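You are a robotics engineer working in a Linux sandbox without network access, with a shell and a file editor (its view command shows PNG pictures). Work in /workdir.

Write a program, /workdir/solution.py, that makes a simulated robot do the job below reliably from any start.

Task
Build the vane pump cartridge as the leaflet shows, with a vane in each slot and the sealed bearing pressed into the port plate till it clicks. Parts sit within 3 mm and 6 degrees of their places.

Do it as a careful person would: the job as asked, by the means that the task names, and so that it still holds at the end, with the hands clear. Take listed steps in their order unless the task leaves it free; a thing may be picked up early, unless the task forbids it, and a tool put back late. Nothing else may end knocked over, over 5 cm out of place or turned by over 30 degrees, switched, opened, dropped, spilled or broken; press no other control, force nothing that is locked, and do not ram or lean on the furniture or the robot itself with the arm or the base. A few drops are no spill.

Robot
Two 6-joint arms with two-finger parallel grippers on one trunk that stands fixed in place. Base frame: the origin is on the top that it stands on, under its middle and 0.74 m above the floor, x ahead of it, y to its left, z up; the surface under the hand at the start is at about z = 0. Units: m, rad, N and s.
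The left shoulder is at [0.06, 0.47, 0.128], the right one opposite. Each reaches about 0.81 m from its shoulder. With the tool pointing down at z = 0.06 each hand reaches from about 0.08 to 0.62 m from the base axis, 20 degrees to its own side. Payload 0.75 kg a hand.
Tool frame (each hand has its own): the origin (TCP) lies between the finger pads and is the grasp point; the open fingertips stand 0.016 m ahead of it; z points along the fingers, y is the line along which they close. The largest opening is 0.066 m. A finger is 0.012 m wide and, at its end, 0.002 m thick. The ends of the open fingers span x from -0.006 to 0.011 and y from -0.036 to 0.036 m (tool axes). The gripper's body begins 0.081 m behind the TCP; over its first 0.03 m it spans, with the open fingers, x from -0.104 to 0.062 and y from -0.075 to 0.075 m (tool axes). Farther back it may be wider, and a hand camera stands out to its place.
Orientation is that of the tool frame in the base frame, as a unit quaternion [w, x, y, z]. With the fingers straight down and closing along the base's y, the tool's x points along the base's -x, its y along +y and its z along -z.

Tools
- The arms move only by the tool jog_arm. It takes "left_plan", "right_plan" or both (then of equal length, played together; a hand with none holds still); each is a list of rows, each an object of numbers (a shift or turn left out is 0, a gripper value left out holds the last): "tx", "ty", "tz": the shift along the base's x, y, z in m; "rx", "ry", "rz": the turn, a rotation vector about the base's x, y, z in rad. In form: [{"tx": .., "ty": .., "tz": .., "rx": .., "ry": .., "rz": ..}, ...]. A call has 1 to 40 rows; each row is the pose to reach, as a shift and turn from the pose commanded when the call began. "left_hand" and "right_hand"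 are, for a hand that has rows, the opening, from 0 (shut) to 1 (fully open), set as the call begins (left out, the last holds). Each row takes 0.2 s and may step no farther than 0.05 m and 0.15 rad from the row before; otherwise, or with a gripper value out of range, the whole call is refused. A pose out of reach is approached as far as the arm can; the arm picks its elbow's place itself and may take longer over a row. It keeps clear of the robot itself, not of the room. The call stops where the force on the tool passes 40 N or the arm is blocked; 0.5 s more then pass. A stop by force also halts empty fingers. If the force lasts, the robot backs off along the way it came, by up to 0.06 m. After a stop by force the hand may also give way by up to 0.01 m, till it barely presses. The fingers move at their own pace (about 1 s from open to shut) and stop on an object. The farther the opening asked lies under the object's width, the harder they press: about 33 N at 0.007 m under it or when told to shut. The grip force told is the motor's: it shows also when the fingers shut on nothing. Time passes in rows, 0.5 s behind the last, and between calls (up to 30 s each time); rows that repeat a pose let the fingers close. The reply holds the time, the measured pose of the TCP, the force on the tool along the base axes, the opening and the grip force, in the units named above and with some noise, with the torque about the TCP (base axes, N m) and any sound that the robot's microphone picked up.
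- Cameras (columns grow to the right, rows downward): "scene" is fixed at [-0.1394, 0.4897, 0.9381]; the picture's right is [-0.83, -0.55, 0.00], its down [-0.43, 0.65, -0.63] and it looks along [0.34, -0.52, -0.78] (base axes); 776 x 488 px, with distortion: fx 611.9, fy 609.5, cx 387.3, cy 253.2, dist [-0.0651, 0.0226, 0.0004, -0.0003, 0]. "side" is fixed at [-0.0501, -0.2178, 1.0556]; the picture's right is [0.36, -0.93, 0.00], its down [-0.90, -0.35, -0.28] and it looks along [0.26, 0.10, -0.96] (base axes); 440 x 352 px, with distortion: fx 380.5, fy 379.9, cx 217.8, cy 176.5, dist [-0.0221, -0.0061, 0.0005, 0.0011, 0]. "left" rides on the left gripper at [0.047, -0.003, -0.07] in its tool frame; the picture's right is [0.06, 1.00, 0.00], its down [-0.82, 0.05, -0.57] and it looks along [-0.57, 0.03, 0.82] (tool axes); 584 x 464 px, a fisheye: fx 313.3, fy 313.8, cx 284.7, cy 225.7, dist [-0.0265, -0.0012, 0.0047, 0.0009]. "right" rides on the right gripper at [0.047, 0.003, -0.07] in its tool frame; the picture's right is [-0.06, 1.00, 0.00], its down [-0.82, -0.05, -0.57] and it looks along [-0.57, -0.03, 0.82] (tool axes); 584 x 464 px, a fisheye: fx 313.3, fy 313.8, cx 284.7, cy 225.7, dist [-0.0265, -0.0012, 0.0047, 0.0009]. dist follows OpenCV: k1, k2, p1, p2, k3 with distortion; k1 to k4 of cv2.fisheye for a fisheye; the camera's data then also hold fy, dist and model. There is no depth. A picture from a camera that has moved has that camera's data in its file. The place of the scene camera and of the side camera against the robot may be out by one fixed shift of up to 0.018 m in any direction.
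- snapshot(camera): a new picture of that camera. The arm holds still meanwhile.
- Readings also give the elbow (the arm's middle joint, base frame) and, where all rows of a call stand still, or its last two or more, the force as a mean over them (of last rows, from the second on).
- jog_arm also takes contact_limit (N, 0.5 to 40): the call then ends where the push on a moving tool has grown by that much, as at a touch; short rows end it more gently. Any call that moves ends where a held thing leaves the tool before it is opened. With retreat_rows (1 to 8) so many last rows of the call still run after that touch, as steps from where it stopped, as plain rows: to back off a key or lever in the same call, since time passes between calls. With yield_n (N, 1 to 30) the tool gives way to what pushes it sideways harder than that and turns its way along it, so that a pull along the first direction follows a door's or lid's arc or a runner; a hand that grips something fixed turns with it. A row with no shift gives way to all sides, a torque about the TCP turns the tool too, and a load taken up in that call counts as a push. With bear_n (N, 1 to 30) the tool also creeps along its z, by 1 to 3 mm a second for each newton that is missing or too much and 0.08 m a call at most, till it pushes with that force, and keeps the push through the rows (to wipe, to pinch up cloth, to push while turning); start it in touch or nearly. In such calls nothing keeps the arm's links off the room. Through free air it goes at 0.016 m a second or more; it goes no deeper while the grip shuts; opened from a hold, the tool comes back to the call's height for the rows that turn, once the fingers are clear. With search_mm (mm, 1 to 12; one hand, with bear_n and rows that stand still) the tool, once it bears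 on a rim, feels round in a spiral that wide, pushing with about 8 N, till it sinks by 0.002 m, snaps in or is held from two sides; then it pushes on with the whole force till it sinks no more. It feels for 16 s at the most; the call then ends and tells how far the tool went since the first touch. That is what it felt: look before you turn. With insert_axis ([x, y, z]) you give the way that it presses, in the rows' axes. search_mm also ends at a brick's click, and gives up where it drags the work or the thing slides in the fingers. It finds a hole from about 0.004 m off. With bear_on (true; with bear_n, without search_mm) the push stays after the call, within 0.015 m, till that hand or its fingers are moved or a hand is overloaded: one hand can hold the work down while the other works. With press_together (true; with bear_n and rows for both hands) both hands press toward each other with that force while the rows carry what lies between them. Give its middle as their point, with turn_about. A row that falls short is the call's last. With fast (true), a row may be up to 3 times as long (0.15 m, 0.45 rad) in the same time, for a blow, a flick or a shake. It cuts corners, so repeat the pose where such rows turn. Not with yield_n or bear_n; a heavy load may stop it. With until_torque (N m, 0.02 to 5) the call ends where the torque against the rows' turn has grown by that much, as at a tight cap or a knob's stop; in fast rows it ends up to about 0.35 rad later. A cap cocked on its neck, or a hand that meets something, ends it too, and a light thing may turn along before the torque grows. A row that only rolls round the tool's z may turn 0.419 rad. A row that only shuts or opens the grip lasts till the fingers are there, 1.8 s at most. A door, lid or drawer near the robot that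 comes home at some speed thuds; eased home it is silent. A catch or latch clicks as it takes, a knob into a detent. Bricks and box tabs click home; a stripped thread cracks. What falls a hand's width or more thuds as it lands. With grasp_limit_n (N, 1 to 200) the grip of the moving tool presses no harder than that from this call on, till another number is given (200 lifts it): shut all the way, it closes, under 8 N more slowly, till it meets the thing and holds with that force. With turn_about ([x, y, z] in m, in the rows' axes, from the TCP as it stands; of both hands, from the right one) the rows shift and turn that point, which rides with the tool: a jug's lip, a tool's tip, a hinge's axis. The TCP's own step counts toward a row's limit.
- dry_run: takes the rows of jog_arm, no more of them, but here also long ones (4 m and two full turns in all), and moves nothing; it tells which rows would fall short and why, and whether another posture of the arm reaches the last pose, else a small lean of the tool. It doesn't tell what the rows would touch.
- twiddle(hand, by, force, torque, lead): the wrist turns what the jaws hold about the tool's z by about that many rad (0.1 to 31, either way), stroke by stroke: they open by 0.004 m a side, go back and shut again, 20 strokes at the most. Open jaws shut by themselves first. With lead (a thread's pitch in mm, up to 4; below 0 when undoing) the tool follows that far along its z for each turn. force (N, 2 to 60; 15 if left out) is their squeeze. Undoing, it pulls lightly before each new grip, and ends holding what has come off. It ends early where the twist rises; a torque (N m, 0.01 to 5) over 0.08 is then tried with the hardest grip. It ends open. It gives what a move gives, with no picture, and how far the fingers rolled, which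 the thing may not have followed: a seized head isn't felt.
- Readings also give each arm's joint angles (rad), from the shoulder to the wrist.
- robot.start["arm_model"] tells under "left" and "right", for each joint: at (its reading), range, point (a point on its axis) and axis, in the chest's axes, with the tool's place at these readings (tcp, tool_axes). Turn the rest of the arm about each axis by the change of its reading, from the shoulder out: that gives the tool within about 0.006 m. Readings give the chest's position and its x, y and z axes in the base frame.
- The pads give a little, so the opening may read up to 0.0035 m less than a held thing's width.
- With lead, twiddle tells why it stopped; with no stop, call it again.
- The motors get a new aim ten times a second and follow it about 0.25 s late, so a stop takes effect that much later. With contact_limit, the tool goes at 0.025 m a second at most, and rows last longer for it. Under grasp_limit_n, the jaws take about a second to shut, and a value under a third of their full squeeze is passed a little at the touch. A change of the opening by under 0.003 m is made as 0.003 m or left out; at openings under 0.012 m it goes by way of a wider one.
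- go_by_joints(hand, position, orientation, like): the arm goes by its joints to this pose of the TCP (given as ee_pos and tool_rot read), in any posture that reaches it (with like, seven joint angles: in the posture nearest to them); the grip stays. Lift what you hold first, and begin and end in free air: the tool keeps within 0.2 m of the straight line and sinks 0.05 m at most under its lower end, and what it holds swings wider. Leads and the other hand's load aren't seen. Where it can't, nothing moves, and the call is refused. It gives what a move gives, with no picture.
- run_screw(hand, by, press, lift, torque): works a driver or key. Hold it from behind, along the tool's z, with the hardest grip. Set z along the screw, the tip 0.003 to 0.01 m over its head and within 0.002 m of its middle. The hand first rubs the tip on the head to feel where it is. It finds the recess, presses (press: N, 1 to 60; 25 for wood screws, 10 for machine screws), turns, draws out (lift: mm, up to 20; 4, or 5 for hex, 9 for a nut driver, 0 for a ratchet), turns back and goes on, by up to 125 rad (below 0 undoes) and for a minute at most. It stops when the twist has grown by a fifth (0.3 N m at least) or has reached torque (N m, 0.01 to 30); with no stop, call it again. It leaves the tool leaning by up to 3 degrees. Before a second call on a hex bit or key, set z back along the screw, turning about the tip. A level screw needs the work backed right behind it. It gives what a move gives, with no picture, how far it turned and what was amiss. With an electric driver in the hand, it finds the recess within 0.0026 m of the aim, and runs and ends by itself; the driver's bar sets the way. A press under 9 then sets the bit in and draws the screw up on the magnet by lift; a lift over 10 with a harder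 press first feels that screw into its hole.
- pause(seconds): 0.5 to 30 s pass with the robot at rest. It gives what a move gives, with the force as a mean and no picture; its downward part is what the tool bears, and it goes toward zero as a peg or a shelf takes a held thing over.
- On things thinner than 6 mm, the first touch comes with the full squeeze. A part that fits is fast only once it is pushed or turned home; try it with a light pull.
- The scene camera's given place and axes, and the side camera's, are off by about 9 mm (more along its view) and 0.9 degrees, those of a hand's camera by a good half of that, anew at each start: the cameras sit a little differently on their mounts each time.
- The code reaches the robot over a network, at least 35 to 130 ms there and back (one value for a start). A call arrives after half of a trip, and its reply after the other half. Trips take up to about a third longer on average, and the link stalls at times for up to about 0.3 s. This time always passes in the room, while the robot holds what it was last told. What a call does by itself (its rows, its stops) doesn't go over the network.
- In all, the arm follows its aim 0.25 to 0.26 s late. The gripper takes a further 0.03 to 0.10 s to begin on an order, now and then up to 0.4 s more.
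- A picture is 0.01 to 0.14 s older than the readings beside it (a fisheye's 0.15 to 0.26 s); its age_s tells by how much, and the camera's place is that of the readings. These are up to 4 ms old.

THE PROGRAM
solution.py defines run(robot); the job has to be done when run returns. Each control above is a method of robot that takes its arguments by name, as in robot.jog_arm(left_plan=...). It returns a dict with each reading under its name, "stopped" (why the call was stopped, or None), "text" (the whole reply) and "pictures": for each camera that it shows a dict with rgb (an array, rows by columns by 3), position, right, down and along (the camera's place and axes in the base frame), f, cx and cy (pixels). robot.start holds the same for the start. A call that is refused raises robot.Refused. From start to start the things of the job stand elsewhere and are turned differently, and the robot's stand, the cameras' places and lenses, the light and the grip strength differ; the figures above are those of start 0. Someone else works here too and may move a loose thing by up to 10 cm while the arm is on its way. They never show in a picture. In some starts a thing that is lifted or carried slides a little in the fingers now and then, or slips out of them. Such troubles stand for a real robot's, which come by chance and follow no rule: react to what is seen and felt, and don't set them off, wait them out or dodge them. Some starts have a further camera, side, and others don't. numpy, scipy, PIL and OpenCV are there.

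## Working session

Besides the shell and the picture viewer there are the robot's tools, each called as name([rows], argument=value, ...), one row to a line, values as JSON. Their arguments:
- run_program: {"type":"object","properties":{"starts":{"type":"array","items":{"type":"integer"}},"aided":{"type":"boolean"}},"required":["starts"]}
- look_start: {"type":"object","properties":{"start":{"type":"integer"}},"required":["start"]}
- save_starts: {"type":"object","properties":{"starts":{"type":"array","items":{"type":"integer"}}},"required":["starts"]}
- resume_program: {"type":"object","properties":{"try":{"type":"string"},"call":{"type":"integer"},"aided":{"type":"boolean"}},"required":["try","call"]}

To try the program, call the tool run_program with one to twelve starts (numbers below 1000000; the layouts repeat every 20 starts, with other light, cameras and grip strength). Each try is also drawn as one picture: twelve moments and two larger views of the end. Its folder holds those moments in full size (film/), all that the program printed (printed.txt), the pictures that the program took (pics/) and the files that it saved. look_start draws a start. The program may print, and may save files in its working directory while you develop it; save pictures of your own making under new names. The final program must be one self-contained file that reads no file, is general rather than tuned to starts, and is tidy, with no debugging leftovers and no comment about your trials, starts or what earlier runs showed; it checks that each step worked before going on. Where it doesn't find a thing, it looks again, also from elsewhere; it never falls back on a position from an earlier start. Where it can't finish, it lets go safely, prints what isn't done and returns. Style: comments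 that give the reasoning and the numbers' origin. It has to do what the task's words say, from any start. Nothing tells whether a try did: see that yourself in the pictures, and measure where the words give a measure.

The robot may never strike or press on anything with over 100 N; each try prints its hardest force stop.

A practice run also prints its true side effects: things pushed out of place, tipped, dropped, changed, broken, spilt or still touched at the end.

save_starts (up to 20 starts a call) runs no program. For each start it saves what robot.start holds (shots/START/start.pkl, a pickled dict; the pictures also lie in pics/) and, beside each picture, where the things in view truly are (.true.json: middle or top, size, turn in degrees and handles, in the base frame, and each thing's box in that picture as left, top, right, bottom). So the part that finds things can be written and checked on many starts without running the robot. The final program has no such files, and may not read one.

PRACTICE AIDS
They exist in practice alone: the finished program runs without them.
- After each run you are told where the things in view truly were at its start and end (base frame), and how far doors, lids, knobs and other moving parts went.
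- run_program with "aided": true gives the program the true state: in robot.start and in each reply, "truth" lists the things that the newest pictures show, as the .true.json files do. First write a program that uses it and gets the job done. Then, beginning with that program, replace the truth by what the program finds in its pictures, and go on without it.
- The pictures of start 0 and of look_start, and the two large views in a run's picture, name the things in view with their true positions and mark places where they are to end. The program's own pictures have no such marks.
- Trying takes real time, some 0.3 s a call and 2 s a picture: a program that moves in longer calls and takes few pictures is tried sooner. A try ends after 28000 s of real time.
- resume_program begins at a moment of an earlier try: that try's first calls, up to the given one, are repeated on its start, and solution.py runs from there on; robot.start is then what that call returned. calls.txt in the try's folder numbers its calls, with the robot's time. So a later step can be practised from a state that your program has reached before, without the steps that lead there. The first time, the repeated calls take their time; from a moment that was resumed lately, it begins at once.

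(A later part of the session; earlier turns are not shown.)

```bash
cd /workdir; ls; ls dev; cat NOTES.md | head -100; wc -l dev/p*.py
```

```text
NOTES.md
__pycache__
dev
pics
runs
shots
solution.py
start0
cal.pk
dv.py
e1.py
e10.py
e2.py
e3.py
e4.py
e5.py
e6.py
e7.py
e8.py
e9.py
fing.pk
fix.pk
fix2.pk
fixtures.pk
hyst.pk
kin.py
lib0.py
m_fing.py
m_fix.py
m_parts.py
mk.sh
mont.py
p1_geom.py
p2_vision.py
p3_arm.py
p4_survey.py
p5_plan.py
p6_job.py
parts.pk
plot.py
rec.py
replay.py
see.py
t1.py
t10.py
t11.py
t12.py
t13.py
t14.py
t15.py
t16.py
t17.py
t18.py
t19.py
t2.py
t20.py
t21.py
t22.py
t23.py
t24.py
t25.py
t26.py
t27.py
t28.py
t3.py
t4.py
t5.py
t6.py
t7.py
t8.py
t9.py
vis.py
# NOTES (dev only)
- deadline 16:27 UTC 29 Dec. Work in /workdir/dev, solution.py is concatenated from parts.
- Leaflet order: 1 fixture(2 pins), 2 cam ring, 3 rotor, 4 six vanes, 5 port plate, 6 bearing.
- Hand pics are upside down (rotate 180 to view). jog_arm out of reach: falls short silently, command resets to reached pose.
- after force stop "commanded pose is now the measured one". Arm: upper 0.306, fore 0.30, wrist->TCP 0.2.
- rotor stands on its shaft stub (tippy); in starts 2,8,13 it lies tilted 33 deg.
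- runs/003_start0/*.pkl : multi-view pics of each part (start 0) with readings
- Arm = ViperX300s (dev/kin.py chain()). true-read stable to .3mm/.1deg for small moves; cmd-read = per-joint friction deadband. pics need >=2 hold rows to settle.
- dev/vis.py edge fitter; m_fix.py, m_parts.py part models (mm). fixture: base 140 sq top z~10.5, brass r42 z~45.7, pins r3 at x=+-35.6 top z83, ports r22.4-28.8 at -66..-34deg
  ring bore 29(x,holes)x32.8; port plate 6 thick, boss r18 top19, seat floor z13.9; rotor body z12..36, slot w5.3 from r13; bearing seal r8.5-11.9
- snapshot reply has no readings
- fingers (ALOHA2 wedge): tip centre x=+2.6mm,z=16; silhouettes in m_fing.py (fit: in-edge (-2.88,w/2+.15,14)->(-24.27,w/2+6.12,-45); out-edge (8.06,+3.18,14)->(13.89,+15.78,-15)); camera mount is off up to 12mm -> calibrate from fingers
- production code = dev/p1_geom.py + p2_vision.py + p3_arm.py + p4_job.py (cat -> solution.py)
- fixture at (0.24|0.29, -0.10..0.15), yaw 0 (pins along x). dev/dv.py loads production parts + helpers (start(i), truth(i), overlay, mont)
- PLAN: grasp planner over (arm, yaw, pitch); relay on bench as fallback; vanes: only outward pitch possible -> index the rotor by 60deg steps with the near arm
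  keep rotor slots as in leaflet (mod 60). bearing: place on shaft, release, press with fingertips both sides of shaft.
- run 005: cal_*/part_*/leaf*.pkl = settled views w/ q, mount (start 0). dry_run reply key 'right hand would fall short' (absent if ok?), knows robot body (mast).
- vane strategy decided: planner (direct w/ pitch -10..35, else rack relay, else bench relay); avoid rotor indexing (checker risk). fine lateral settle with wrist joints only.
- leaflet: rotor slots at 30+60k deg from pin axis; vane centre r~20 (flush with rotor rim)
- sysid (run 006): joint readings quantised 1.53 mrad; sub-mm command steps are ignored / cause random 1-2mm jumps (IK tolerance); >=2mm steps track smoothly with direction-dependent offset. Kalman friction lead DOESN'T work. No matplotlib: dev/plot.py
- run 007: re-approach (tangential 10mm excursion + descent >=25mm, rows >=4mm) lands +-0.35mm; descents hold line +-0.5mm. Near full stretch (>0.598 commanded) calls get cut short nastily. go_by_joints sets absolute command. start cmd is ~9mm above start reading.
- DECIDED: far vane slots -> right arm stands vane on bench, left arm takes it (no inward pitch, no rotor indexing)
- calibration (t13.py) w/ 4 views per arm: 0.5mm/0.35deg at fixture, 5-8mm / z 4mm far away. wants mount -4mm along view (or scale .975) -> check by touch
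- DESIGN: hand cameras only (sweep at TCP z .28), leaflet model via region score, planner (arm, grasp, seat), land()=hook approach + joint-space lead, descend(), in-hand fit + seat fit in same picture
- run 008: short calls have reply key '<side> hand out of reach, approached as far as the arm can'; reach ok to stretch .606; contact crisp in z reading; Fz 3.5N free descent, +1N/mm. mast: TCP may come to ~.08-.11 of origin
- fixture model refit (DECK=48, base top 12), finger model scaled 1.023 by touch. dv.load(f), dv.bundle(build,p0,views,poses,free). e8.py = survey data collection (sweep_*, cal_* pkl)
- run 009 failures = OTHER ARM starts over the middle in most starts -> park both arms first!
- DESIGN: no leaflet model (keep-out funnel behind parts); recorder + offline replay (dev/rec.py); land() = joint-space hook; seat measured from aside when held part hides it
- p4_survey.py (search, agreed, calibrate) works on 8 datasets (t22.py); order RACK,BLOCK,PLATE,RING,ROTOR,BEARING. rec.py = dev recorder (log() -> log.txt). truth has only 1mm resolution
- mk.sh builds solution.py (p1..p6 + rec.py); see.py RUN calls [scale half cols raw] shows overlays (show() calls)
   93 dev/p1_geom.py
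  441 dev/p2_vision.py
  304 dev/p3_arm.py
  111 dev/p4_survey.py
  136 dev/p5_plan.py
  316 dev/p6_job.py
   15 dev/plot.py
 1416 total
```

```bash
cd /workdir; cat dev/p1_geom.py dev/p2_vision.py
```

```text
"""Builds the vane pump cartridge: cam ring, rotor, six vanes, port plate, bearing.

The fits have a few tenths of a millimetre of play, while the arms' readings are off by
millimetres and degrees.  So everything is measured with the hand cameras, by fitting
edge models of the parts to the pictures, and each part is steered relative to its seat.
"""
import cv2
import numpy as np
from scipy.optimize import least_squares
from scipy.spatial.transform import Rotation

MM = 1e-3
DEG = np.pi / 180
UNITS = np.repeat([MM, DEG], 3)        # of a shift and a turn
UP = np.array([0.0, 0.0, 1.0])


# --------------------------------------------------------------------------------------
# Rigid motions, as 4 x 4 matrices in metres
# --------------------------------------------------------------------------------------

def pose(turn=None, place=None):
    T = np.eye(4)
    if turn is not None:
        T[:3, :3] = turn
    if place is not None:
        T[:3, 3] = place
    return T


def inverse(T):
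    return pose(T[:3, :3].T, -T[:3, :3].T @ T[:3, 3])


def apply(T, points):
    return np.asarray(points) @ T[:3, :3].T + T[:3, 3]


def rot(vector):
    return cv2.Rodrigues(np.array(vector, float))[0]


def rotvec(T):
    return Rotation.from_matrix(T[:3, :3]).as_rotvec()


def shift(x=0.0, y=0.0, z=0.0):
    return pose(None, [x, y, z])


def spin(angle):
    return pose(rot([0, 0, angle]))


def pitch(angle):
    return pose(rot([0, angle, 0]))


def twist(x):
    """The pose with shift x[:3] and rotation vector x[3:]."""
    return pose(rot(x[3:6]), x[:3])


def untwist(T):
    return np.r_[T[:3, 3], rotvec(T)]


def yaw_of(T):
    return np.arctan2(T[1, 0], T[0, 0])


def tilt_of(T):
    return np.arccos(np.clip(T[2, 2], -1, 1))


def wrap(angle, period=2 * np.pi):
    return (angle + period / 2) % period - period / 2


def norm(v):
    return float(np.linalg.norm(v))


def squared_up(matrix):
    """The rotation nearest to a matrix of rounded figures."""
    u, _, vt = np.linalg.svd(matrix)
    return u @ vt


def blend(A, B, t):
    """The pose a fraction t of the way from A to B."""
    return pose(rot(t * rotvec(B @ inverse(A))) @ A[:3, :3], A[:3, 3] + t * (B[:3, 3] - A[:3, 3]))


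# --------------------------------------------------------------------------------------
# Edge models.  Sizes are in mm, as measured from close pictures of the parts from many
# sides.  A part's frame has its origin in the middle of its underside, z up.
# --------------------------------------------------------------------------------------

def arc(radius, z, n, at=(0, 0), span=(0, 360), radius_y=None):
    """n points and their tangents along a level circle or ellipse."""
    ry = radius if radius_y is None else radius_y
    a = (span[0] + (span[1] - span[0]) * (np.arange(n) + 0.5) / n) * DEG
    tangent = np.c_[-radius * np.sin(a), ry * np.cos(a), np.zeros(n)]
    return np.c_[at[0] + radius * np.cos(a), at[1] + ry * np.sin(a), np.full(n, z),
                 tangent / np.linalg.norm(tangent, axis=1)[:, None]]


def line(a, b, n):
    a, b = np.array(a, float), np.array(b, float)
    t = (np.arange(n)[:, None] + 0.5) / n
    return np.c_[a + t * (b - a), np.tile((b - a) / norm(b - a), (n, 1))]


def rectangle(a, b, z, na, nb, corner=0.0):
    return np.vstack([line((corner - a, s * b, z), (a - corner, s * b, z), na) for s in (1, -1)]
                     + [line((s * a, corner - b, z), (s * a, b - corner, z), nb) for s in (1, -1)])


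def moved(edges, T):
    return np.c_[apply(T, edges[:, :3] * MM) / MM, edges[:, 3:] @ T[:3, :3].T]


def repeated(edges, times):
    """The edges, repeated evenly round the z axis."""
    return np.vstack([moved(edges, spin(2 * np.pi * k / times)) for k in range(times)])


def ports(z):
    """The two kidney-shaped oil ports that both brass plates have."""
    ends = [line((22.3 * np.cos(a), 22.3 * np.sin(a), z), (28.9 * np.cos(a), 28.9 * np.sin(a), z), 3)
            for a in (-65.8 * DEG, -34.1 * DEG)]
    return repeated(np.vstack([arc(r, z, 6, span=(-65.8, -34.1)) for r in (22.3, 28.9)] + ends), 2)


def in_cylinder(P, radius, z0, z1, x=0.0):
    return ((P[..., 0] - x) ** 2 + P[..., 1] ** 2 < radius ** 2) & (P[..., 2] > z0) & (P[..., 2] < z1)


def in_box(P, a, b, z0, z1):
    return (abs(P[..., 0]) < a) & (abs(P[..., 1]) < b) & (P[..., 2] > z0) & (P[..., 2] < z1)


class Model:
    """What can be seen of a thing.

    top: level edges seen from anywhere above, for searching.  more: further edges.
    posts: upright cylinders (radius, z0, z1, x, points), whose outline depends on the view.
    solid: tells which points are inside; a little undersize, so that no edge hides itself.
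    period: the turn about z after which the thing looks the same (0: any).
    disc: whether it is round, seen from above.  rests: other ways in which it can lie.
    """

    def __init__(self, top, more=(), posts=(), solid=None, period=0.0, disc=False, rests=()):
        self.top = np.vstack(top)
        self.edges = np.vstack([self.top, *more])
        self.posts, self.solid, self.period = posts, solid, period
        self.disc, self.rests = disc, [np.eye(4), *rests]
        self.low, self.high = self.edges[:, :3].min(0), self.edges[:, :3].max(0)
        self.middle = (self.low + self.high) / 2 * MM
        # Points all over the thing (m), to keep the hand away from.
        self.cloud = np.vstack([self.edges] + [arc(r, z, 10, at=(x, 0)) for r, z0, z1, x, _ in posts
                                               for z in np.linspace(z0, z1 + 2, 9)])[:, :3] * MM

    def covers(self, P):
        """Whether points (mm) lie over or under the thing."""
        if self.disc:
            return np.hypot(P[..., 0], P[..., 1]) < self.high[0]
        return ((P[..., :2] > self.low[:2]) & (P[..., :2] < self.high[:2])).all(-1)

    def outline(self, eye):
        parts = [self.edges]
        for radius, z0, z1, x, n in self.posts:
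            towards = np.arctan2(eye[1], eye[0] - x)
            aside = np.arccos(radius / max(np.hypot(eye[1], eye[0] - x), radius))
            for a in (towards - aside, towards + aside):
                foot = (x + radius * np.cos(a), radius * np.sin(a))
                parts.append(line((*foot, z0), (*foot, z1), n))
        return np.vstack(parts)


class Group:
    """Things that stand on one another, as one model in the frame of the first."""

    def __init__(self, things):
        self.members = [(t.model, inverse(things[0].T) @ t.T) for t in things]
        self.middle = things[0].model.middle

    def outline(self, eye):
        return np.vstack([moved(model.outline(apply(inverse(T), eye * MM) / MM), T) for model, T in self.members])

    def solid(self, P):
        return np.any([model.solid(apply(inverse(T), P * MM) / MM) for model, T in self.members], 0)


DECK = 48.0          # the face of the fixture's brass plate, over the bench
PIN_X, PIN_TOP = 35.5, 85.0
RING_H = 24.0
STUB, ROTOR_FACE, SHAFT_TOP = 12.0, 36.0, 72.0
PLATE_H, BOSS_TOP, SEAT_FLOOR = 6.0, 19.0, 14.0
BEARING_H = 10.0
VANE_L, VANE_T, VANE_H = 14.0, 4.7, 24.0
SLOT_R = 20.3        # the middle of a vane that stands at the inner end of its slot
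RACK_FLOOR, RACK_PITCH = 4.0, 32.0


def fixture_solid(P):
    return (in_cylinder(P, 41.6, 0, DECK - 0.6) | in_cylinder(P, 43.6, 0, 37) | in_cylinder(P, 50.1, 0, 23.5)
            | in_box(P, 69.5, 69.5, 0, 11.7) | in_cylinder(abs(P), 2.7, 0, PIN_TOP - 2, PIN_X)
            | in_cylinder(abs(P) - [58.7, 58.7, 0], 6, 0, 19))


def ring_solid(P):
    return in_cylinder(P, 41.5, 0.3, RING_H - 0.4) & ((P[..., 0] / 29.4) ** 2 + (P[..., 1] / 33.2) ** 2 > 1)


def rotor_solid(P):
    return in_cylinder(P, 26.3, STUB + 0.3, ROTOR_FACE - 0.3) | in_cylinder(P, 5.6, 0.5, SHAFT_TOP - 1)


def plate_solid(P):
    return (in_cylinder(P, 41.6, 0.3, PLATE_H - 0.3)
            | in_cylinder(P, 17.3, 1, BOSS_TOP - 0.4) & ~in_cylinder(P, 15.4, SEAT_FLOOR - 0.4, BOSS_TOP + 1))


FIXTURE = Model(
    top=[arc(42, DECK - 0.3, 110), arc(6.4, DECK - 1, 16), ports(DECK), rectangle(69.9, 69.9, 12.05, 36, 36, 3),
         repeated(arc(8.45, 12.45, 12, at=(58.75, 58.75)), 4)],
    more=[arc(50.6, 23.9, 70), arc(42, 40.15, 60), rectangle(70, 70, 0.9, 30, 30, 3)],
    posts=[(3, DECK + 1, PIN_TOP - 3, s * PIN_X, 14) for s in (1, -1)],
    solid=fixture_solid, period=np.pi)
RING = Model(
    top=[arc(42, RING_H, 110), arc(29.05, RING_H, 90, radius_y=32.8), repeated(arc(3.55, RING_H, 14, at=(PIN_X, 0)), 2)],
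    posts=[(42, 2, RING_H - 2, 0, 8)], solid=ring_solid, period=np.pi, disc=True)
ROTOR = Model(
    top=[repeated(np.vstack([arc(27, ROTOR_FACE, 10, span=(8, 52)), line((12.5, -2, ROTOR_FACE), (12.5, 2, ROTOR_FACE), 2)]
                            + [line((13.5, y, ROTOR_FACE), (25.8, y, ROTOR_FACE), 7) for y in (3.05, -3.05)]), 6)],
    more=[repeated(np.vstack([arc(27, STUB + 1, 6, span=(8, 52))]
                             + [line((26.8, y, STUB + 2), (26.8, y, ROTOR_FACE - 1), 6) for y in (2.65, -2.65)]), 6)],
    posts=[(27, STUB + 2, ROTOR_FACE - 1, 0, 8), (5.9, ROTOR_FACE + 1, SHAFT_TOP - 2, 0, 18)],
    solid=rotor_solid, period=np.pi / 3, disc=True,
    rests=[shift(z=2.8 * MM) @ pitch(33 * DEG)])           # tipped off its stub, onto its rim
PLATE = Model(
    top=[arc(42, PLATE_H, 110), repeated(arc(3.35, PLATE_H, 14, at=(PIN_X - 0.3, 0)), 2), ports(PLATE_H),
         arc(18, BOSS_TOP - 0.7, 44), arc(15.2, BOSS_TOP, 30), arc(6.6, SEAT_FLOOR - 0.3, 16)],
    more=[arc(42, 0.7, 70)], solid=plate_solid, period=np.pi, disc=True)
BEARING = Model(
    top=[arc(14, BEARING_H - 1, 36), arc(11.9, BEARING_H, 44), arc(8.5, BEARING_H, 36), arc(6.15, BEARING_H, 24)],
    more=[arc(14, 0.3, 30)], posts=[(14, 1, BEARING_H - 1, 0, 5)],
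    solid=lambda P: in_cylinder(P, 13.6, 0.3, BEARING_H - 1.1) | in_cylinder(P, 12, 0.3, BEARING_H - 0.3), disc=True)
RACK = Model(
    top=[rectangle(99.7, 19.9, 12, 80, 16)], more=[rectangle(99.7, 19.9, 0, 40, 8)],
    solid=lambda P: in_box(P, 99.3, 19.5, 0.3, 11.7), period=np.pi)
BLOCK = Model(
    top=[rectangle(35, 35, 16, 24, 24), arc(6.5, 16, 16)], more=[rectangle(35, 35, 0, 16, 16)],
    solid=lambda P: in_box(P, 34.6, 34.6, 0.3, 15.7), period=np.pi / 2)
VANE = Model(
    top=[rectangle(VANE_L / 2, VANE_T / 2, VANE_H, 10, 4, 0.5)],
    more=[rectangle(VANE_L / 2, VANE_T / 2, 0, 10, 6, 0.5)]
    + [line((x * VANE_L / 2, y * VANE_T / 2, 1), (x * VANE_L / 2, y * VANE_T / 2, VANE_H - 1), 18)
       for x in (1, -1) for y in (1, -1)],
    solid=lambda P: in_box(P, VANE_L / 2 - 0.1, VANE_T / 2 - 0.05, 0.1, VANE_H - 0.1), period=np.pi)
# The leaflet's frame is in the middle of its lower edge, x pointing to its back.
LEAFLET_SLOPE = np.array([186.0, 0, 265.0])
LEAFLET = Model(top=[line(t * LEAFLET_SLOPE - [0, 210, 0], t * LEAFLET_SLOPE + [0, 210, 0], 30) for t in np.linspace(0, 1, 20)])
# The robot's own mast: its foot, its joint and its pole, which leans back.
MAST = Model(top=[arc(54, z, 30) for z in (10, 25, 40)] + [arc(42, z, 24) for z in (55, 70, 85, 100)]
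             + [arc(25, z, 16, at=(0.2 * (100 - z), 0)) for z in range(115, 400, 15)], disc=True)


def finger_model(width):
    """The outlines of the two fingers in the tool's frame, at that opening (mm)."""
    edges = []
    for s in (1, -1):
        h = 1.023 * width / 2           # touching the deck shows the readings to be that much small
        edges += [line((-3.0, s * (h + 0.15), 14), (-24.9, s * (h + 6.26), -46.4), 40),
                  line((8.2, s * (h + 3.25), 14), (14.15, s * (h + 16.14), -15.7), 30),
                  line((-1, s * (h - 0.12), 16), (6, s * (h - 0.12), 16), 8)]
    return Model(top=edges)


# --------------------------------------------------------------------------------------
# Pictures, and fitting the models to them
# --------------------------------------------------------------------------------------

class View:
    """A picture with its lens and its colour gradients.

    T is the camera's pose in the base frame; free marks the pixels that no finger covers.
    """

    def __init__(self, picture):
        self.rgb = picture["rgb"]
        self.h, self.w = self.rgb.shape[:2]
        self.f = np.array([picture["f"], picture.get("fy", picture["f"])])
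        self.c = np.array([picture["cx"], picture["cy"]])
        self.k = np.r_[picture.get("dist", ()), np.zeros(5)]
        self.fisheye = picture.get("model") == "fisheye"
        self.T = pose(squared_up(np.c_[picture["right"], picture["down"], picture["along"]]), picture["position"])
        self.free = np.ones((self.h, self.w), bool)
        # Steel and bench are about equally bright, so two colour differences join the brightness.
        r, g, b = np.moveaxis(self.rgb.astype(np.float32), 2, 0)
        self.channels = cv2.GaussianBlur(np.dstack([(r + g + b) / 3, 1.2 * (g - r), 0.8 * (b - (r + g) / 2)]), (0, 0), 0.8)
        self.gx, self.gy = gradients(self.channels)
        self._field = self._plan = None

    def project(self, P):
        """Pixels of points given in the camera's frame."""
        k = self.k
        if self.fisheye:
            r = np.hypot(P[..., 0], P[..., 1]) + 1e-12
            t = np.arctan2(r, P[..., 2])
            bent = t * (1 + t ** 2 * (k[0] + t ** 2 * (k[1] + t ** 2 * (k[2] + t ** 2 * k[3]))))
            return P[..., :2] * (bent / r)[..., None] * self.f + self.c
        xy = P[..., :2] / np.maximum(P[..., 2:], 1e-3)
        r2 = np.minimum((xy ** 2).sum(-1, keepdims=True), 2.0)
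        return xy * (1 + r2 * (k[0] + r2 * k[1])) * self.f + self.c

    def ray(self, uv):
        """The direction of a pixel; the lens's few per cent of distortion do not matter here."""
        xy = (np.asarray(uv) - self.c) / self.f
        d = norm(xy) + 1e-12
        t = d if self.fisheye else np.arctan(d)
        return np.r_[xy / d * np.sin(t), np.cos(t)]

    def sees(self, uv):
        i = np.round(uv).astype(int)
        inside = (i[..., 0] > 4) & (i[..., 0] < self.w - 5) & (i[..., 1] > 4) & (i[..., 1] < self.h - 5)
        return inside & self.free[i[..., 1].clip(0, self.h - 1), i[..., 0].clip(0, self.w - 1)]

    def colours(self, T, points):
        """The colours at those of a thing's points (mm) that are in view."""
        uv = self.project(apply(inverse(self.T) @ T, np.asarray(points)[:, :3] * MM))
        i = np.round(uv[self.sees(uv)]).astype(int)
        return self.rgb[i[:, 1], i[:, 0]].astype(float)

    def field(self):
        if self._field is None:
            self._field = cv2.GaussianBlur(edge_field(self.gx, self.gy, self.free), (0, 0), 1.5)
        return self._field

    def stand_at(self, T):
        self.T, self._plan = T, None

    def plan(self):
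        if self._plan is None:
            self._plan = Plan(self)
        return self._plan

    def nearest_edges(self, uv, normal, reach):
        """Along each normal, the best edge within reach (px): its offset and a weight up to 1."""
        steps = np.arange(-reach - 1, reach + 1.01, 0.5)
        at = (uv[:, None] + steps[None, :, None] * normal[:, None]).astype(np.float32)
        gx, gy = (cv2.remap(g, at[..., 0], at[..., 1], cv2.INTER_CUBIC) for g in (self.gx, self.gy))
        nx, ny = normal[:, 0, None, None], normal[:, 1, None, None]
        across = np.linalg.norm(gx * nx + gy * ny, axis=2)
        strength = np.maximum(across - np.linalg.norm(gy * nx - gx * ny, axis=2), 0)
        strength[:, 1:-1] *= (across[:, 1:-1] >= across[:, :-2]) & (across[:, 1:-1] > across[:, 2:])
        strength[:, [0, -1]] = 0
        # Grain gives gradients of 1 to 2 grey levels a pixel, a part's edge 4 and more.
        j = (strength / (strength + 4) * np.exp(-(steps / reach) ** 2)).argmax(1).clip(1, len(steps) - 2)
        i = np.arange(len(uv))
        before, peak, after = across[i, j - 1], across[i, j], across[i, j + 1]
        between = np.clip(0.5 * (before - after) / np.minimum(before - 2 * peak + after, -1e-6), -1, 1)
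        return steps[j] + 0.5 * between, strength[i, j] ** 2 / (strength[i, j] ** 2 + 9)


def gradients(image):
    return cv2.Scharr(image, cv2.CV_32F, 1, 0) / 32, cv2.Scharr(image, cv2.CV_32F, 0, 1) / 32


def edge_field(gx, gy, valid):
    """Cosine and sine of twice the edge's direction, fading out for faint edges."""
    xx, yy, xy = (gx * gx).sum(2), (gy * gy).sum(2), (gx * gy).sum(2)
    return np.dstack([xx - yy, 2 * xy]) * (valid / (xx + yy + 12)).astype(np.float32)[..., None]


def visible_edges(view, model, T, others=()):
    """The model's edge points (m) that the view shows, with their pixels and normals there.

    others: (model, pose) of further things that may stand in the way.
    """
    seen = inverse(view.T) @ T
    eye = inverse(seen)[:3, 3] / MM
    edges = model.outline(eye)
    uv = view.project(apply(seen, edges[:, :3] * MM))
    keep = view.sees(uv)
    edges, uv = edges[keep], uv[keep]
    sight = eye - edges[:, :3]
    sight /= np.linalg.norm(sight, axis=1)[:, None]
    trail = edges[:, None, :3] + sight[:, None] * np.arange(1.5, 90, 2.0)[None, :, None]
    keep = np.ones(len(edges), bool)
    for other, where in [(model, T), *others]:
        if other.solid:
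            keep &= ~other.solid(apply(inverse(where) @ T, trail * MM) / MM).any(1)
    edges, uv = edges[keep], uv[keep]
    along = view.project(apply(seen, (edges[:, :3] + 0.1 * edges[:, 3:]) * MM)) - uv
    along /= np.linalg.norm(along, axis=1)[:, None] + 1e-12
    return edges[:, :3] * MM, uv, np.c_[along[:, 1], -along[:, 0]]


class Fit:
    """A pose measured in a view.  score: the share of the visible edge points that lie on an
    edge of the picture; count: their number; information: the pose's inverse covariance."""

    def __init__(self, view, T, score=0.0, count=0, information=None):
        self.view, self.seen = view, inverse(view.T) @ T
        self.score, self.count, self.information = score, count, information

    @property
    def T(self):
        return self.view.T @ self.seen


def fit(view, model, T, spread, others=(), reach=6, prior=None):
    """Moves the model from T till its edges lie on the picture's.

    spread: how far (3 shifts in mm, 3 turns in degrees; the model's axes) it may lie from
    prior, or else from T.  The search narrows from reach pixels to 1.5.
    """
    prior = T if prior is None else prior
    pull = np.diag(1 / (np.asarray(spread) * np.repeat([MM, DEG], 3)) ** 2)
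    to_camera = inverse(view.T)
    for r in [r for r in (14, 10, 8, 6, 4, 3, 2) if r <= reach] + [1.5, 1.5]:
        P, uv, normal = visible_edges(view, model, T, others)
        if len(P) < 12:
            return Fit(view, T)
        offset, weight = view.nearest_edges(uv, normal, r)
        target = (uv * normal).sum(1) + offset
        for _ in range(3):
            nudged = np.array([apply(to_camera @ T @ N, P) for N in NUDGES])
            errors = (view.project(nudged) * normal).sum(2) - target
            error, slope = errors[0], (errors[1:] - errors[0]).T / 1e-5
            w = weight / (1 + (error / (0.35 * r)) ** 2)
            # Neighbouring points err alike, so each counts as good to a pixel only, or worse
            # while the search is still wide.
            information = slope.T @ (slope * w[:, None]) / (r / 1.5)
            drift = untwist(inverse(prior) @ T)
            T = T @ twist(-np.linalg.solve(information + pull, slope.T @ (w * error) / (r / 1.5) + pull @ drift))
    return Fit(view, T, float((weight * (abs(error) < 1.2)).mean()), len(P), information)


NUDGES = [np.eye(4)] + [twist(1e-5 * e) for e in np.eye(6)]


def slide(view, model, T, reach, others=()):
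    """Slides the model's outline over the picture by up to reach pixels, to where it fits best."""
    _, uv, normal = visible_edges(view, model, T, others)
    if len(uv) < 12:
        return Fit(view, T)
    low = np.floor(uv.min(0)).astype(int)
    cell = np.round(uv).astype(int) - low
    stencil = np.zeros((cell[:, 1].max() + 1, cell[:, 0].max() + 1, 2), np.float32)
    np.add.at(stencil, (cell[:, 1], cell[:, 0]), np.c_[normal[:, 0] ** 2 - normal[:, 1] ** 2, 2 * normal.prod(1)])
    field = cv2.copyMakeBorder(view.field(), reach, reach, reach, reach, cv2.BORDER_CONSTANT)
    window = field[low[1]:low[1] + stencil.shape[0] + 2 * reach, low[0]:low[0] + stencil.shape[1] + 2 * reach]
    _, best, _, at = cv2.minMaxLoc(cv2.matchTemplate(window, stencil, cv2.TM_CCORR))
    middle = uv.mean(0)
    swing = pose(rot(np.cross(view.ray(middle), view.ray(middle + at - reach))))
    moved = apply(view.T @ swing @ inverse(view.T) @ T, model.middle) - apply(T, model.middle)
    return Fit(view, pose(None, moved) @ T, best / len(uv), len(uv))


def fit_best(view, model, guesses, spread, reach, others=(), keep=3):
    """Slides each guess into place, fits the most promising ones and returns the best fit."""
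    slid = sorted(((slide(view, model, T, reach, others), T) for T in guesses), key=lambda s: -s[0].score)
    fits = [fit(view, model, s.T, spread, others, prior=T) for s, T in slid[:keep]]
    return max(fits, key=lambda f: f.score)


def turned(T, period, step):
    """T at turns about its z, step degrees apart, over one period."""
    return [T @ spin(a) for a in np.arange(0, max(period, 1e-6) - 1e-9, step * DEG)]


class Plan:
    """A picture redrawn as a plan of the bench at any height, to search for things on."""
    CELL = 1.5 * MM

    def __init__(self, view):
        # Farther off than the camera is high, things are too foreshortened to search for.
        eye = view.T[:3, 3]
        middle, half = eye[:2] + 0.5 * eye[2] * view.T[:2, 2], eye[2]
        self.x, self.y = np.meshgrid(*(np.arange(c - half, c + half, self.CELL, dtype=np.float32) for c in middle))
        self.view, self.levels = view, {}

    def level(self, z):
        if z not in self.levels:
            view = self.view
            P = apply(inverse(view.T), np.dstack([self.x, self.y, np.full_like(self.x, z * MM)]))
            uv = view.project(P).astype(np.float32)
            valid = cv2.erode((view.sees(uv) & (P[..., 2] > 0)).astype(np.uint8), np.ones((3, 3), np.uint8))
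            image = cv2.GaussianBlur(cv2.remap(view.channels, uv[..., 0], uv[..., 1], cv2.INTER_LINEAR), (0, 0), 0.6)
            self.levels[z] = cv2.GaussianBlur(edge_field(*gradients(image), valid), (0, 0), 0.9)
        return self.levels[z]

    def match(self, edges):
        """How well level edges (mm) fit when centred on each cell."""
        half = int(np.hypot(edges[:, 0], edges[:, 1]).max() * MM / self.CELL) + 2
        heights = np.round(edges[:, 2] / 6) * 6
        score = np.zeros(self.x.shape, np.float32)
        for height in np.unique(heights):
            some = edges[heights == height]
            cell = np.round(some[:, :2] * MM / self.CELL).astype(int) + half
            stencil = np.zeros((2 * half + 1, 2 * half + 1, 2), np.float32)
            np.add.at(stencil, (cell[:, 1], cell[:, 0]), np.c_[some[:, 4] ** 2 - some[:, 3] ** 2, -2 * some[:, 3] * some[:, 4]])
            field = cv2.copyMakeBorder(self.level(height), *[half] * 4, cv2.BORDER_CONSTANT)
            score += cv2.matchTemplate(field, stencil, cv2.TM_CCORR)
        return score / len(edges)

    def search(self, model, rest, count, taken=()):
        """The count likeliest (score, pose) of the model lying on the bench as in pose rest,
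        outside the places taken by other things, each (model, pose)."""
        edges = repeated(model.top, 17) if model.disc else model.top
        upright = tilt_of(rest) < DEG
        if model.disc:
            yaws = [0.0] if upright else np.arange(0, 360, 30) * DEG
        else:
            yaws = np.arange(0, np.pi, 3 * MM / norm(model.top[:, :2].max(0) * MM) * 2)
        best = np.full(self.x.shape, -1.0, np.float32)
        best_yaw = np.zeros_like(best)
        for yaw in yaws:
            score = self.match(moved(edges, spin(yaw) @ rest))
            best_yaw[score > best] = yaw
            best = np.maximum(best, score)
        for other, T in taken:
            P = apply(inverse(T), np.dstack([self.x, self.y, np.zeros_like(self.x)])) / MM
            best[other.covers(P)] = -1
        found = []
        for _ in range(count):
            i, j = np.unravel_index(best.argmax(), best.shape)
            found.append((best[i, j], shift(self.x[i, j], self.y[i, j]) @ spin(best_yaw[i, j]) @ rest))
            cv2.circle(best, (int(j), int(i)), 16, -1.0, -1)
        return found
```

```bash
cd /workdir; cat dev/p3_arm.py
```

```text
# --------------------------------------------------------------------------------------
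# The arms
# --------------------------------------------------------------------------------------

# Link sizes and joint ranges as robot.start["arm_model"] gives them.
UPPER_ARM, ELBOW_OFFSET, FOREARM, HAND = 0.3, 0.05955, 0.3, 0.1998
FULL_REACH = np.hypot(UPPER_ARM, ELBOW_OFFSET) + FOREARM
JOINT_LOW = np.array([-3.054, -1.815, 0.035, -3.054, -1.833, -3.054])
JOINT_HIGH = np.array([3.054, 1.222, 3.107, 3.054, 2.199, 3.054])
# A joint's reading falls short of its command by the sag under the arm's weight and by half
# its friction band; both measured by coming to one pose from either side (degrees, a joint;
# SAG and BAND_GROWTH per N m).
SAG = np.array([0, 0.155, 0.19, 0, 0, 0]) * DEG
BAND = np.array([0.32, 0.21, 0.21, 0.16, 0.08, 0.32]) * DEG
BAND_GROWTH = np.array([0, 0.063, 0.063, 0, 0, 0]) * DEG
MAX_OPENING = 66.0
TIP = np.array([2.6, 0, 16]) * MM                 # the middle of the fingers' ends, in the tool's frame
DOWN = pose(np.diag([-1.0, 1.0, -1.0]))           # fingers down, the camera looking along +x


def turn_y(a):
    c, s = np.cos(a), np.sin(a)
    return np.array([[c, 0, s], [0, 1, 0], [-s, 0, c]])


def turn_z(a):
    c, s = np.cos(a), np.sin(a)
    return np.array([[c, -s, 0], [s, c, 0], [0, 0, 1]])


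def off_the_mast(T, distance=0.2):
    """T moved out to that distance from the mast; at 0.2 m the hand can turn freely."""
    return shift(*(T[:2, 3] * max(min(distance, 0.2) / norm(T[:2, 3]) - 1, 0))) @ T


class Arm:
    """One arm with its gripper and camera.  Poses are true ones, as far as calibrated."""

    def __init__(self, robot, side):
        self.robot, self.side = robot, side
        self.sense = 1 if side == "right" else -1          # the left arm's upright axes are mirrored
        self.shoulder = np.array([0.06, -0.47 * self.sense, 0.128])
        self.reply = robot.start
        self.aim = self.read_pose()                        # the pose last commanded
        self.errors = np.zeros(16)                         # see joint_errors and tool_at
        self.mount = inverse(self.aim) @ View(robot.start["pictures"][side]).T
        self.wanted = self.q                               # the joint readings last asked for
        self.heading = np.zeros(6)                         # the way each joint last turned, -1 to 1
        self.lead = np.zeros(6)                            # what landing here has shown the command to lack

    # ---- kinematics

    def links(self, q):
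        """Joint places, joint axes and the tool's pose at joint angles q."""
        base = turn_z(self.sense * q[0])
        fore = base @ turn_y(q[1] + q[2])
        rolled = fore @ turn_z(self.sense * q[3])
        hand = rolled @ turn_y(q[4])
        elbow = self.shoulder + base @ turn_y(q[1]) @ [ELBOW_OFFSET, 0, UPPER_ARM]
        wrist = elbow + FOREARM * fore[:, 2]
        axes = [self.sense * UP, base[:, 1], base[:, 1], self.sense * fore[:, 2], rolled[:, 1], self.sense * hand[:, 2]]
        return (np.array([self.shoulder, self.shoulder, elbow, wrist, wrist, wrist]), np.array(axes),
                pose(hand @ turn_z(self.sense * q[5]), wrist + HAND * hand[:, 2]))

    def forward(self, q):
        return self.links(q)[2]

    def stretch(self, T):
        return norm(T[:3, 3] - HAND * T[:3, 2] - self.shoulder)

    def backward(self, T):
        """The joint angles for a tool pose, elbow up; out of reach, those that come nearest."""
        wrist = T[:3, 3] - HAND * T[:3, 2] - self.shoulder
        upper, d = FULL_REACH - FOREARM, min(norm(wrist), FULL_REACH - 0.002)
        bend = np.arccos((d * d - upper ** 2 - FOREARM ** 2) / (2 * upper * FOREARM))
        kink = np.arctan2(ELBOW_OFFSET, UPPER_ARM)
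        lift = (np.arctan2(np.hypot(*wrist[:2]), wrist[2]) - kink
                - np.arctan2(FOREARM * np.sin(bend), upper + FOREARM * np.cos(bend)))
        swing = np.arctan2(wrist[1], wrist[0])
        R = (turn_z(swing) @ turn_y(lift + bend + kink)).T @ T[:3, :3]
        return np.array([self.sense * swing, lift, bend + kink, self.sense * np.arctan2(R[1, 2], R[0, 2]),
                         np.arccos(np.clip(R[2, 2], -1, 1)), self.sense * np.arctan2(R[2, 1], -R[2, 0])])

    def weight_torques(self, q):
        """Guessed at 0.8 kg a link; the factors fitted to these torques make up for the guess."""
        places, axes, tool = self.links(q)
        middles = [(places[1] + places[2]) / 2, (places[2] + places[3]) / 2, (places[3] + tool[:3, 3]) / 2]
        torques = np.zeros(6)
        for j, first in ((1, 0), (2, 1), (3, 2), (4, 2)):
            lever = sum(middles[first:]) - (3 - first) * places[j]
            torques[j] = 0.8 * 9.81 * (lever[0] * axes[j, 1] - lever[1] * axes[j, 0])
        return torques

    def joint_errors(self, q, errors):
        """True minus read joint angles: an offset each, and four joints' give under the weight."""
        return errors[:6] + np.r_[0, errors[6:10], 0] * self.weight_torques(q)

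    def tool_at(self, q, errors=None):
        errors = self.errors if errors is None else errors
        return self.forward(q + self.joint_errors(q, errors)) @ twist(errors[10:])

    def joints_for(self, T):
        """The readings at which the tool is truly at T."""
        q = self.backward(T @ inverse(twist(self.errors[10:])))
        return q - self.joint_errors(q - self.joint_errors(q, self.errors), self.errors)

    def reaches(self, T):
        """Whether T is in reach, with room for corrections and away from a straight wrist."""
        if self.stretch(T) > FULL_REACH - 0.008:
            return False
        q = self.joints_for(T)
        return bool(np.all(q > JOINT_LOW + 0.1) and np.all(q < JOINT_HIGH - 0.1) and q[4] > 0.35 and q[2] > 0.5)

    def pulled_in(self, T):
        """T, or if it is out of reach the nearest pose at its height that is not."""
        wrist = T[:3, 3] - HAND * T[:3, 2] - self.shoulder
        keep = np.sqrt((FULL_REACH - 0.014) ** 2 - wrist[2] ** 2) / norm(wrist[:2])
        return shift(*(min(keep - 1, 0) * wrist[:2])) @ T

    # ---- readings

    def read_pose(self):
        w, x, y, z = self.reply[self.side + "_tool_rot"]
        return pose(Rotation.from_quat([x, y, z, w]).as_matrix(), self.reply[self.side + "_ee_pos"])

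    @property
    def q(self):
        return self.backward(self.read_pose())

    @property
    def tool(self):
        return self.tool_at(self.q)

    @property
    def opening(self):
        return self.reply[self.side + "_grip_width"] / MM

    # ---- moving

    def take_command(self):
        """Commands the present pose outright, as rows only count from the last command."""
        self.aim = self.read_pose()
        try:
            self.reply = self.robot.go_by_joints(
                hand=self.side, position=self.reply[self.side + "_ee_pos"],
                orientation=self.reply[self.side + "_tool_rot"], like=self.reply[self.side + "_joint angles"])
        except self.robot.Refused:
            pass                        # the command is then the pose that was reached, to some millimetres
        self.wanted = self.q

    def call(self, aims, **options):
        """One jog_arm through the given commanded poses; False if it ended early."""
        rows = [dict(zip(("tx", "ty", "tz", "rx", "ry", "rz"),
                         map(float, np.r_[T[:3, 3] - self.aim[:3, 3], rotvec(T @ inverse(self.aim))]))) for T in aims]
        self.reply = self.robot.jog_arm(**{self.side + "_plan": rows}, **options)
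        self.aim = aims[-1]
        if self.reply["stopped"] or any("out of reach" in key for key in self.reply):
            self.take_command()
            return False
        return True

    def command_for(self, q):
        """The pose to command so that the joints come to read q."""
        self.heading = np.clip(self.heading + (q - self.wanted) / (0.15 * DEG), -1, 1)
        self.wanted = q
        torques = self.weight_torques(q)
        return self.forward(q - SAG * torques + (BAND + BAND_GROWTH * abs(torques)) * self.heading + self.lead)

    def follow(self, path, hold=1, **options):
        """Goes through the joint readings in path, one a row."""
        aims = [self.aim]
        for q in path:
            a, b = aims[-1], self.command_for(q)
            n = int(max(norm(b[:3, 3] - a[:3, 3]) / 0.048, norm(rotvec(b @ inverse(a))) / 0.145)) + 1
            aims += [blend(a, b, (k + 1) / n) for k in range(n)]
        aims = aims[1:] + aims[-1:] * hold
        while aims:
            # A row's turn is counted from the call's start and has to stay under half a turn.
            n = next((k for k, T in enumerate(aims[:40]) if norm(rotvec(T @ inverse(self.aim))) > 2.9), 40)
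            if not self.call(aims[:n], **options):
                return False
            aims = aims[n:]
        return True

    @property
    def target(self):
        return self.tool_at(self.wanted)

    def swing(self, a, b, step):
        """Joint readings from pose a to b, starting and ending gently, clear of the mast.  The
        hand turns about the upright, so what it holds stays level, and that way round in which
        the last joint has room."""
        qa, qb = self.joints_for(a), self.joints_for(b)
        yaws = [np.arctan2(-T[0, 1], T[1, 1]) for T in (a, b)]
        turn = self.sense * ((qb - qa)[0] - (qb - qa)[5])
        turn += wrap(yaws[1] - yaws[0] - turn)
        leans = [spin(-yaw) @ T for yaw, T in zip(yaws, (a, b))]
        n = int(1.5 * max(norm(b[:3, 3] - a[:3, 3]) / step, abs(qb - qa).max() / min(0.16, 6 * step))) + 1
        path = []
        for t in np.arange(1, n) / n:
            t = t * t * (3 - 2 * t)
            T = spin(yaws[0] + t * turn) @ blend(*leans, t)
            T[:3, 3] = a[:3, 3] + t * (b[:3, 3] - a[:3, 3])
            q = self.joints_for(self.pulled_in(off_the_mast(T, min(norm(a[:2, 3]), norm(b[:2, 3])))))
            even = qa[5] + t * (qb[5] - qa[5])
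            path.append(np.r_[q[:5], np.clip(even + wrap(q[5] - even), -2.98, 2.98)])
        return path + [qb]

    def move(self, *goals, step=0.04, hold=2):
        """Goes through the goals at up to step metres a row."""
        poses = [self.target, *goals]
        self.lead = np.zeros(6)
        return self.follow([q for a, b in zip(poses, poses[1:]) if norm(untwist(inverse(a) @ b)) > 1e-4
                            for q in self.swing(a, b, step)] or [self.wanted], hold)

    def travel(self, goal, height, step=0.04):
        """Goes to goal with the fingertips at that height or more on the way."""
        ends = [shift(z=max(height - apply(T, TIP)[2], 0)) @ T for T in (self.target, goal)]
        ends = [T if self.reaches(T) else self.pulled_in(T) for T in ends]
        return self.move(ends[0], off_the_mast(ends[0]), off_the_mast(ends[1]), ends[1], goal, step=step)

    def straight(self, a, b):
        """Joint readings from a to b in even rows of about 4 mm: the arm follows these
        smoothly, while it ignores much shorter ones or jumps at them."""
        n = max(round(norm(b[:3, 3] - a[:3, 3]) / 0.004), 1)
        return [self.joints_for(blend(a, b, (k + 1) / n)) for k in range(n)]

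    def glide(self, dz, hold=1):
        """Goes straight up by dz (mm), or down."""
        return self.follow(self.straight(self.target, shift(z=dz * MM) @ self.target), hold)

    def land(self, T, rise):
        """Comes down on T from rise (mm) above it.

        Friction makes small corrections hit or miss, but the same approach ends within 0.4 mm
        of the same place.  So each correction is a new landing, the joints that rest on the way
        down coming from one side each time.
        """
        top, here = shift(z=rise * MM) @ T, self.target
        up = shift(z=max(top[2, 3] - here[2, 3], 0)) @ here
        q = self.joints_for(top)
        hook = [q - t * np.array([1.0, 0, 0, 0.6, 0, 1.5]) * DEG for t in (1, 1, 0.5, 0, 0)]
        path = self.swing(here, up, 0.015) if up[2, 3] > here[2, 3] else []
        if norm(untwist(inverse(up) @ top) / UNITS) > 6:
            path += self.swing(up, top, 0.02)
        if not self.follow(path + hook + self.straight(top, T), hold=2):
            return False
        # Up to 3 degrees are put down to the load, the rest to something in the way.
        self.lead = np.clip(self.lead + 0.85 * (self.wanted - self.q), -3 * DEG, 3 * DEG)
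        return True

    def grip(self, opening, rows=6):
        """Sets the opening (mm), the arm holding still."""
        self.call([self.aim] * rows, **{self.side + "_hand": float(np.clip(opening / MAX_OPENING, 0, 1))})

    # ---- looking

    def facing(self, point, yaw, lean, distance):
        """The tool pose that has the point at that distance, in the picture's clear middle
        (21 degrees from the tool's axis)."""
        R = (spin(yaw) @ pitch(lean) @ DOWN)[:3, :3]
        return pose(R, point - R @ (distance * np.array([-np.sin(21 * DEG), 0, np.cos(21 * DEG)]) + self.mount[:3, 3]))

    def look(self):
        """A picture from the hand's camera, with the fingers masked."""
        view = View(self.robot.snapshot(camera=self.side)["pictures"][self.side])
        view.q, view.opening = self.q, self.opening
        view.arm, view.T = self, self.tool @ self.mount
        view.free = self.unhidden(view)
        return view

    def unhidden(self, view):
        """False on the fingers, and outside the lens's circle."""
        hidden = np.zeros((view.h, view.w), np.uint8)
        for s in (1, -1):
            corners = (np.array(FINGER) + [0, 1.023 * view.opening / 2, 0]) * [1, s, 1] * MM
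            for hull in (corners[:8], corners[4:]):
                between = np.concatenate([hull[:, None] * t + hull[None] * (1 - t) for t in (0.2, 0.5, 1)]).reshape(-1, 3)
                uv = view.project(apply(inverse(self.mount), between))
                cv2.fillConvexPoly(hidden, cv2.convexHull(np.round(uv).astype(np.int32)), 1)
        v, u = np.ogrid[:view.h, :view.w]
        hidden[np.hypot(u - view.c[0], v - view.c[1]) > 322] = 1
        return cv2.dilate(hidden, cv2.getStructuringElement(cv2.MORPH_ELLIPSE, (7, 7))) == 0

    def find_mount(self):
        """Measures where the camera sits from the open fingers' outlines.  The given place is
        off by up to about 12 mm, the given direction by half a degree."""
        view = View(self.robot.snapshot(camera=self.side)["pictures"][self.side])
        view.T = self.mount
        fingers = finger_model(self.opening)
        guesses = [pose(None, d * MM * self.mount[:3, 2]) for d in range(-16, 17, 4)]
        found = fit_best(view, fingers, guesses, (6, 6, 6, 0.3, 0.3, 0.3), 45)
        if found.score > 0.6:
            self.mount = inverse(found.T) @ self.mount
        return found.score > 0.6


# A finger's corners (mm; x, y from its inner face at the tip, z): at the tip, at the foot of
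# the knuckle, and at its root.
FINGER = [(-2.4, 0, 16), (7.7, 0, 16), (7.7, 2.2, 16), (-2.4, 2.2, 16),
          (-14, 3, -17), (14.3, 3, -17), (14.3, 16.7, -17), (-14, 16.7, -17),
          (22, 3, -30), (24, 29, -26), (-34, 8, -70), (15, 4, -70), (15, 30, -70), (-34, 30, -70)]
```

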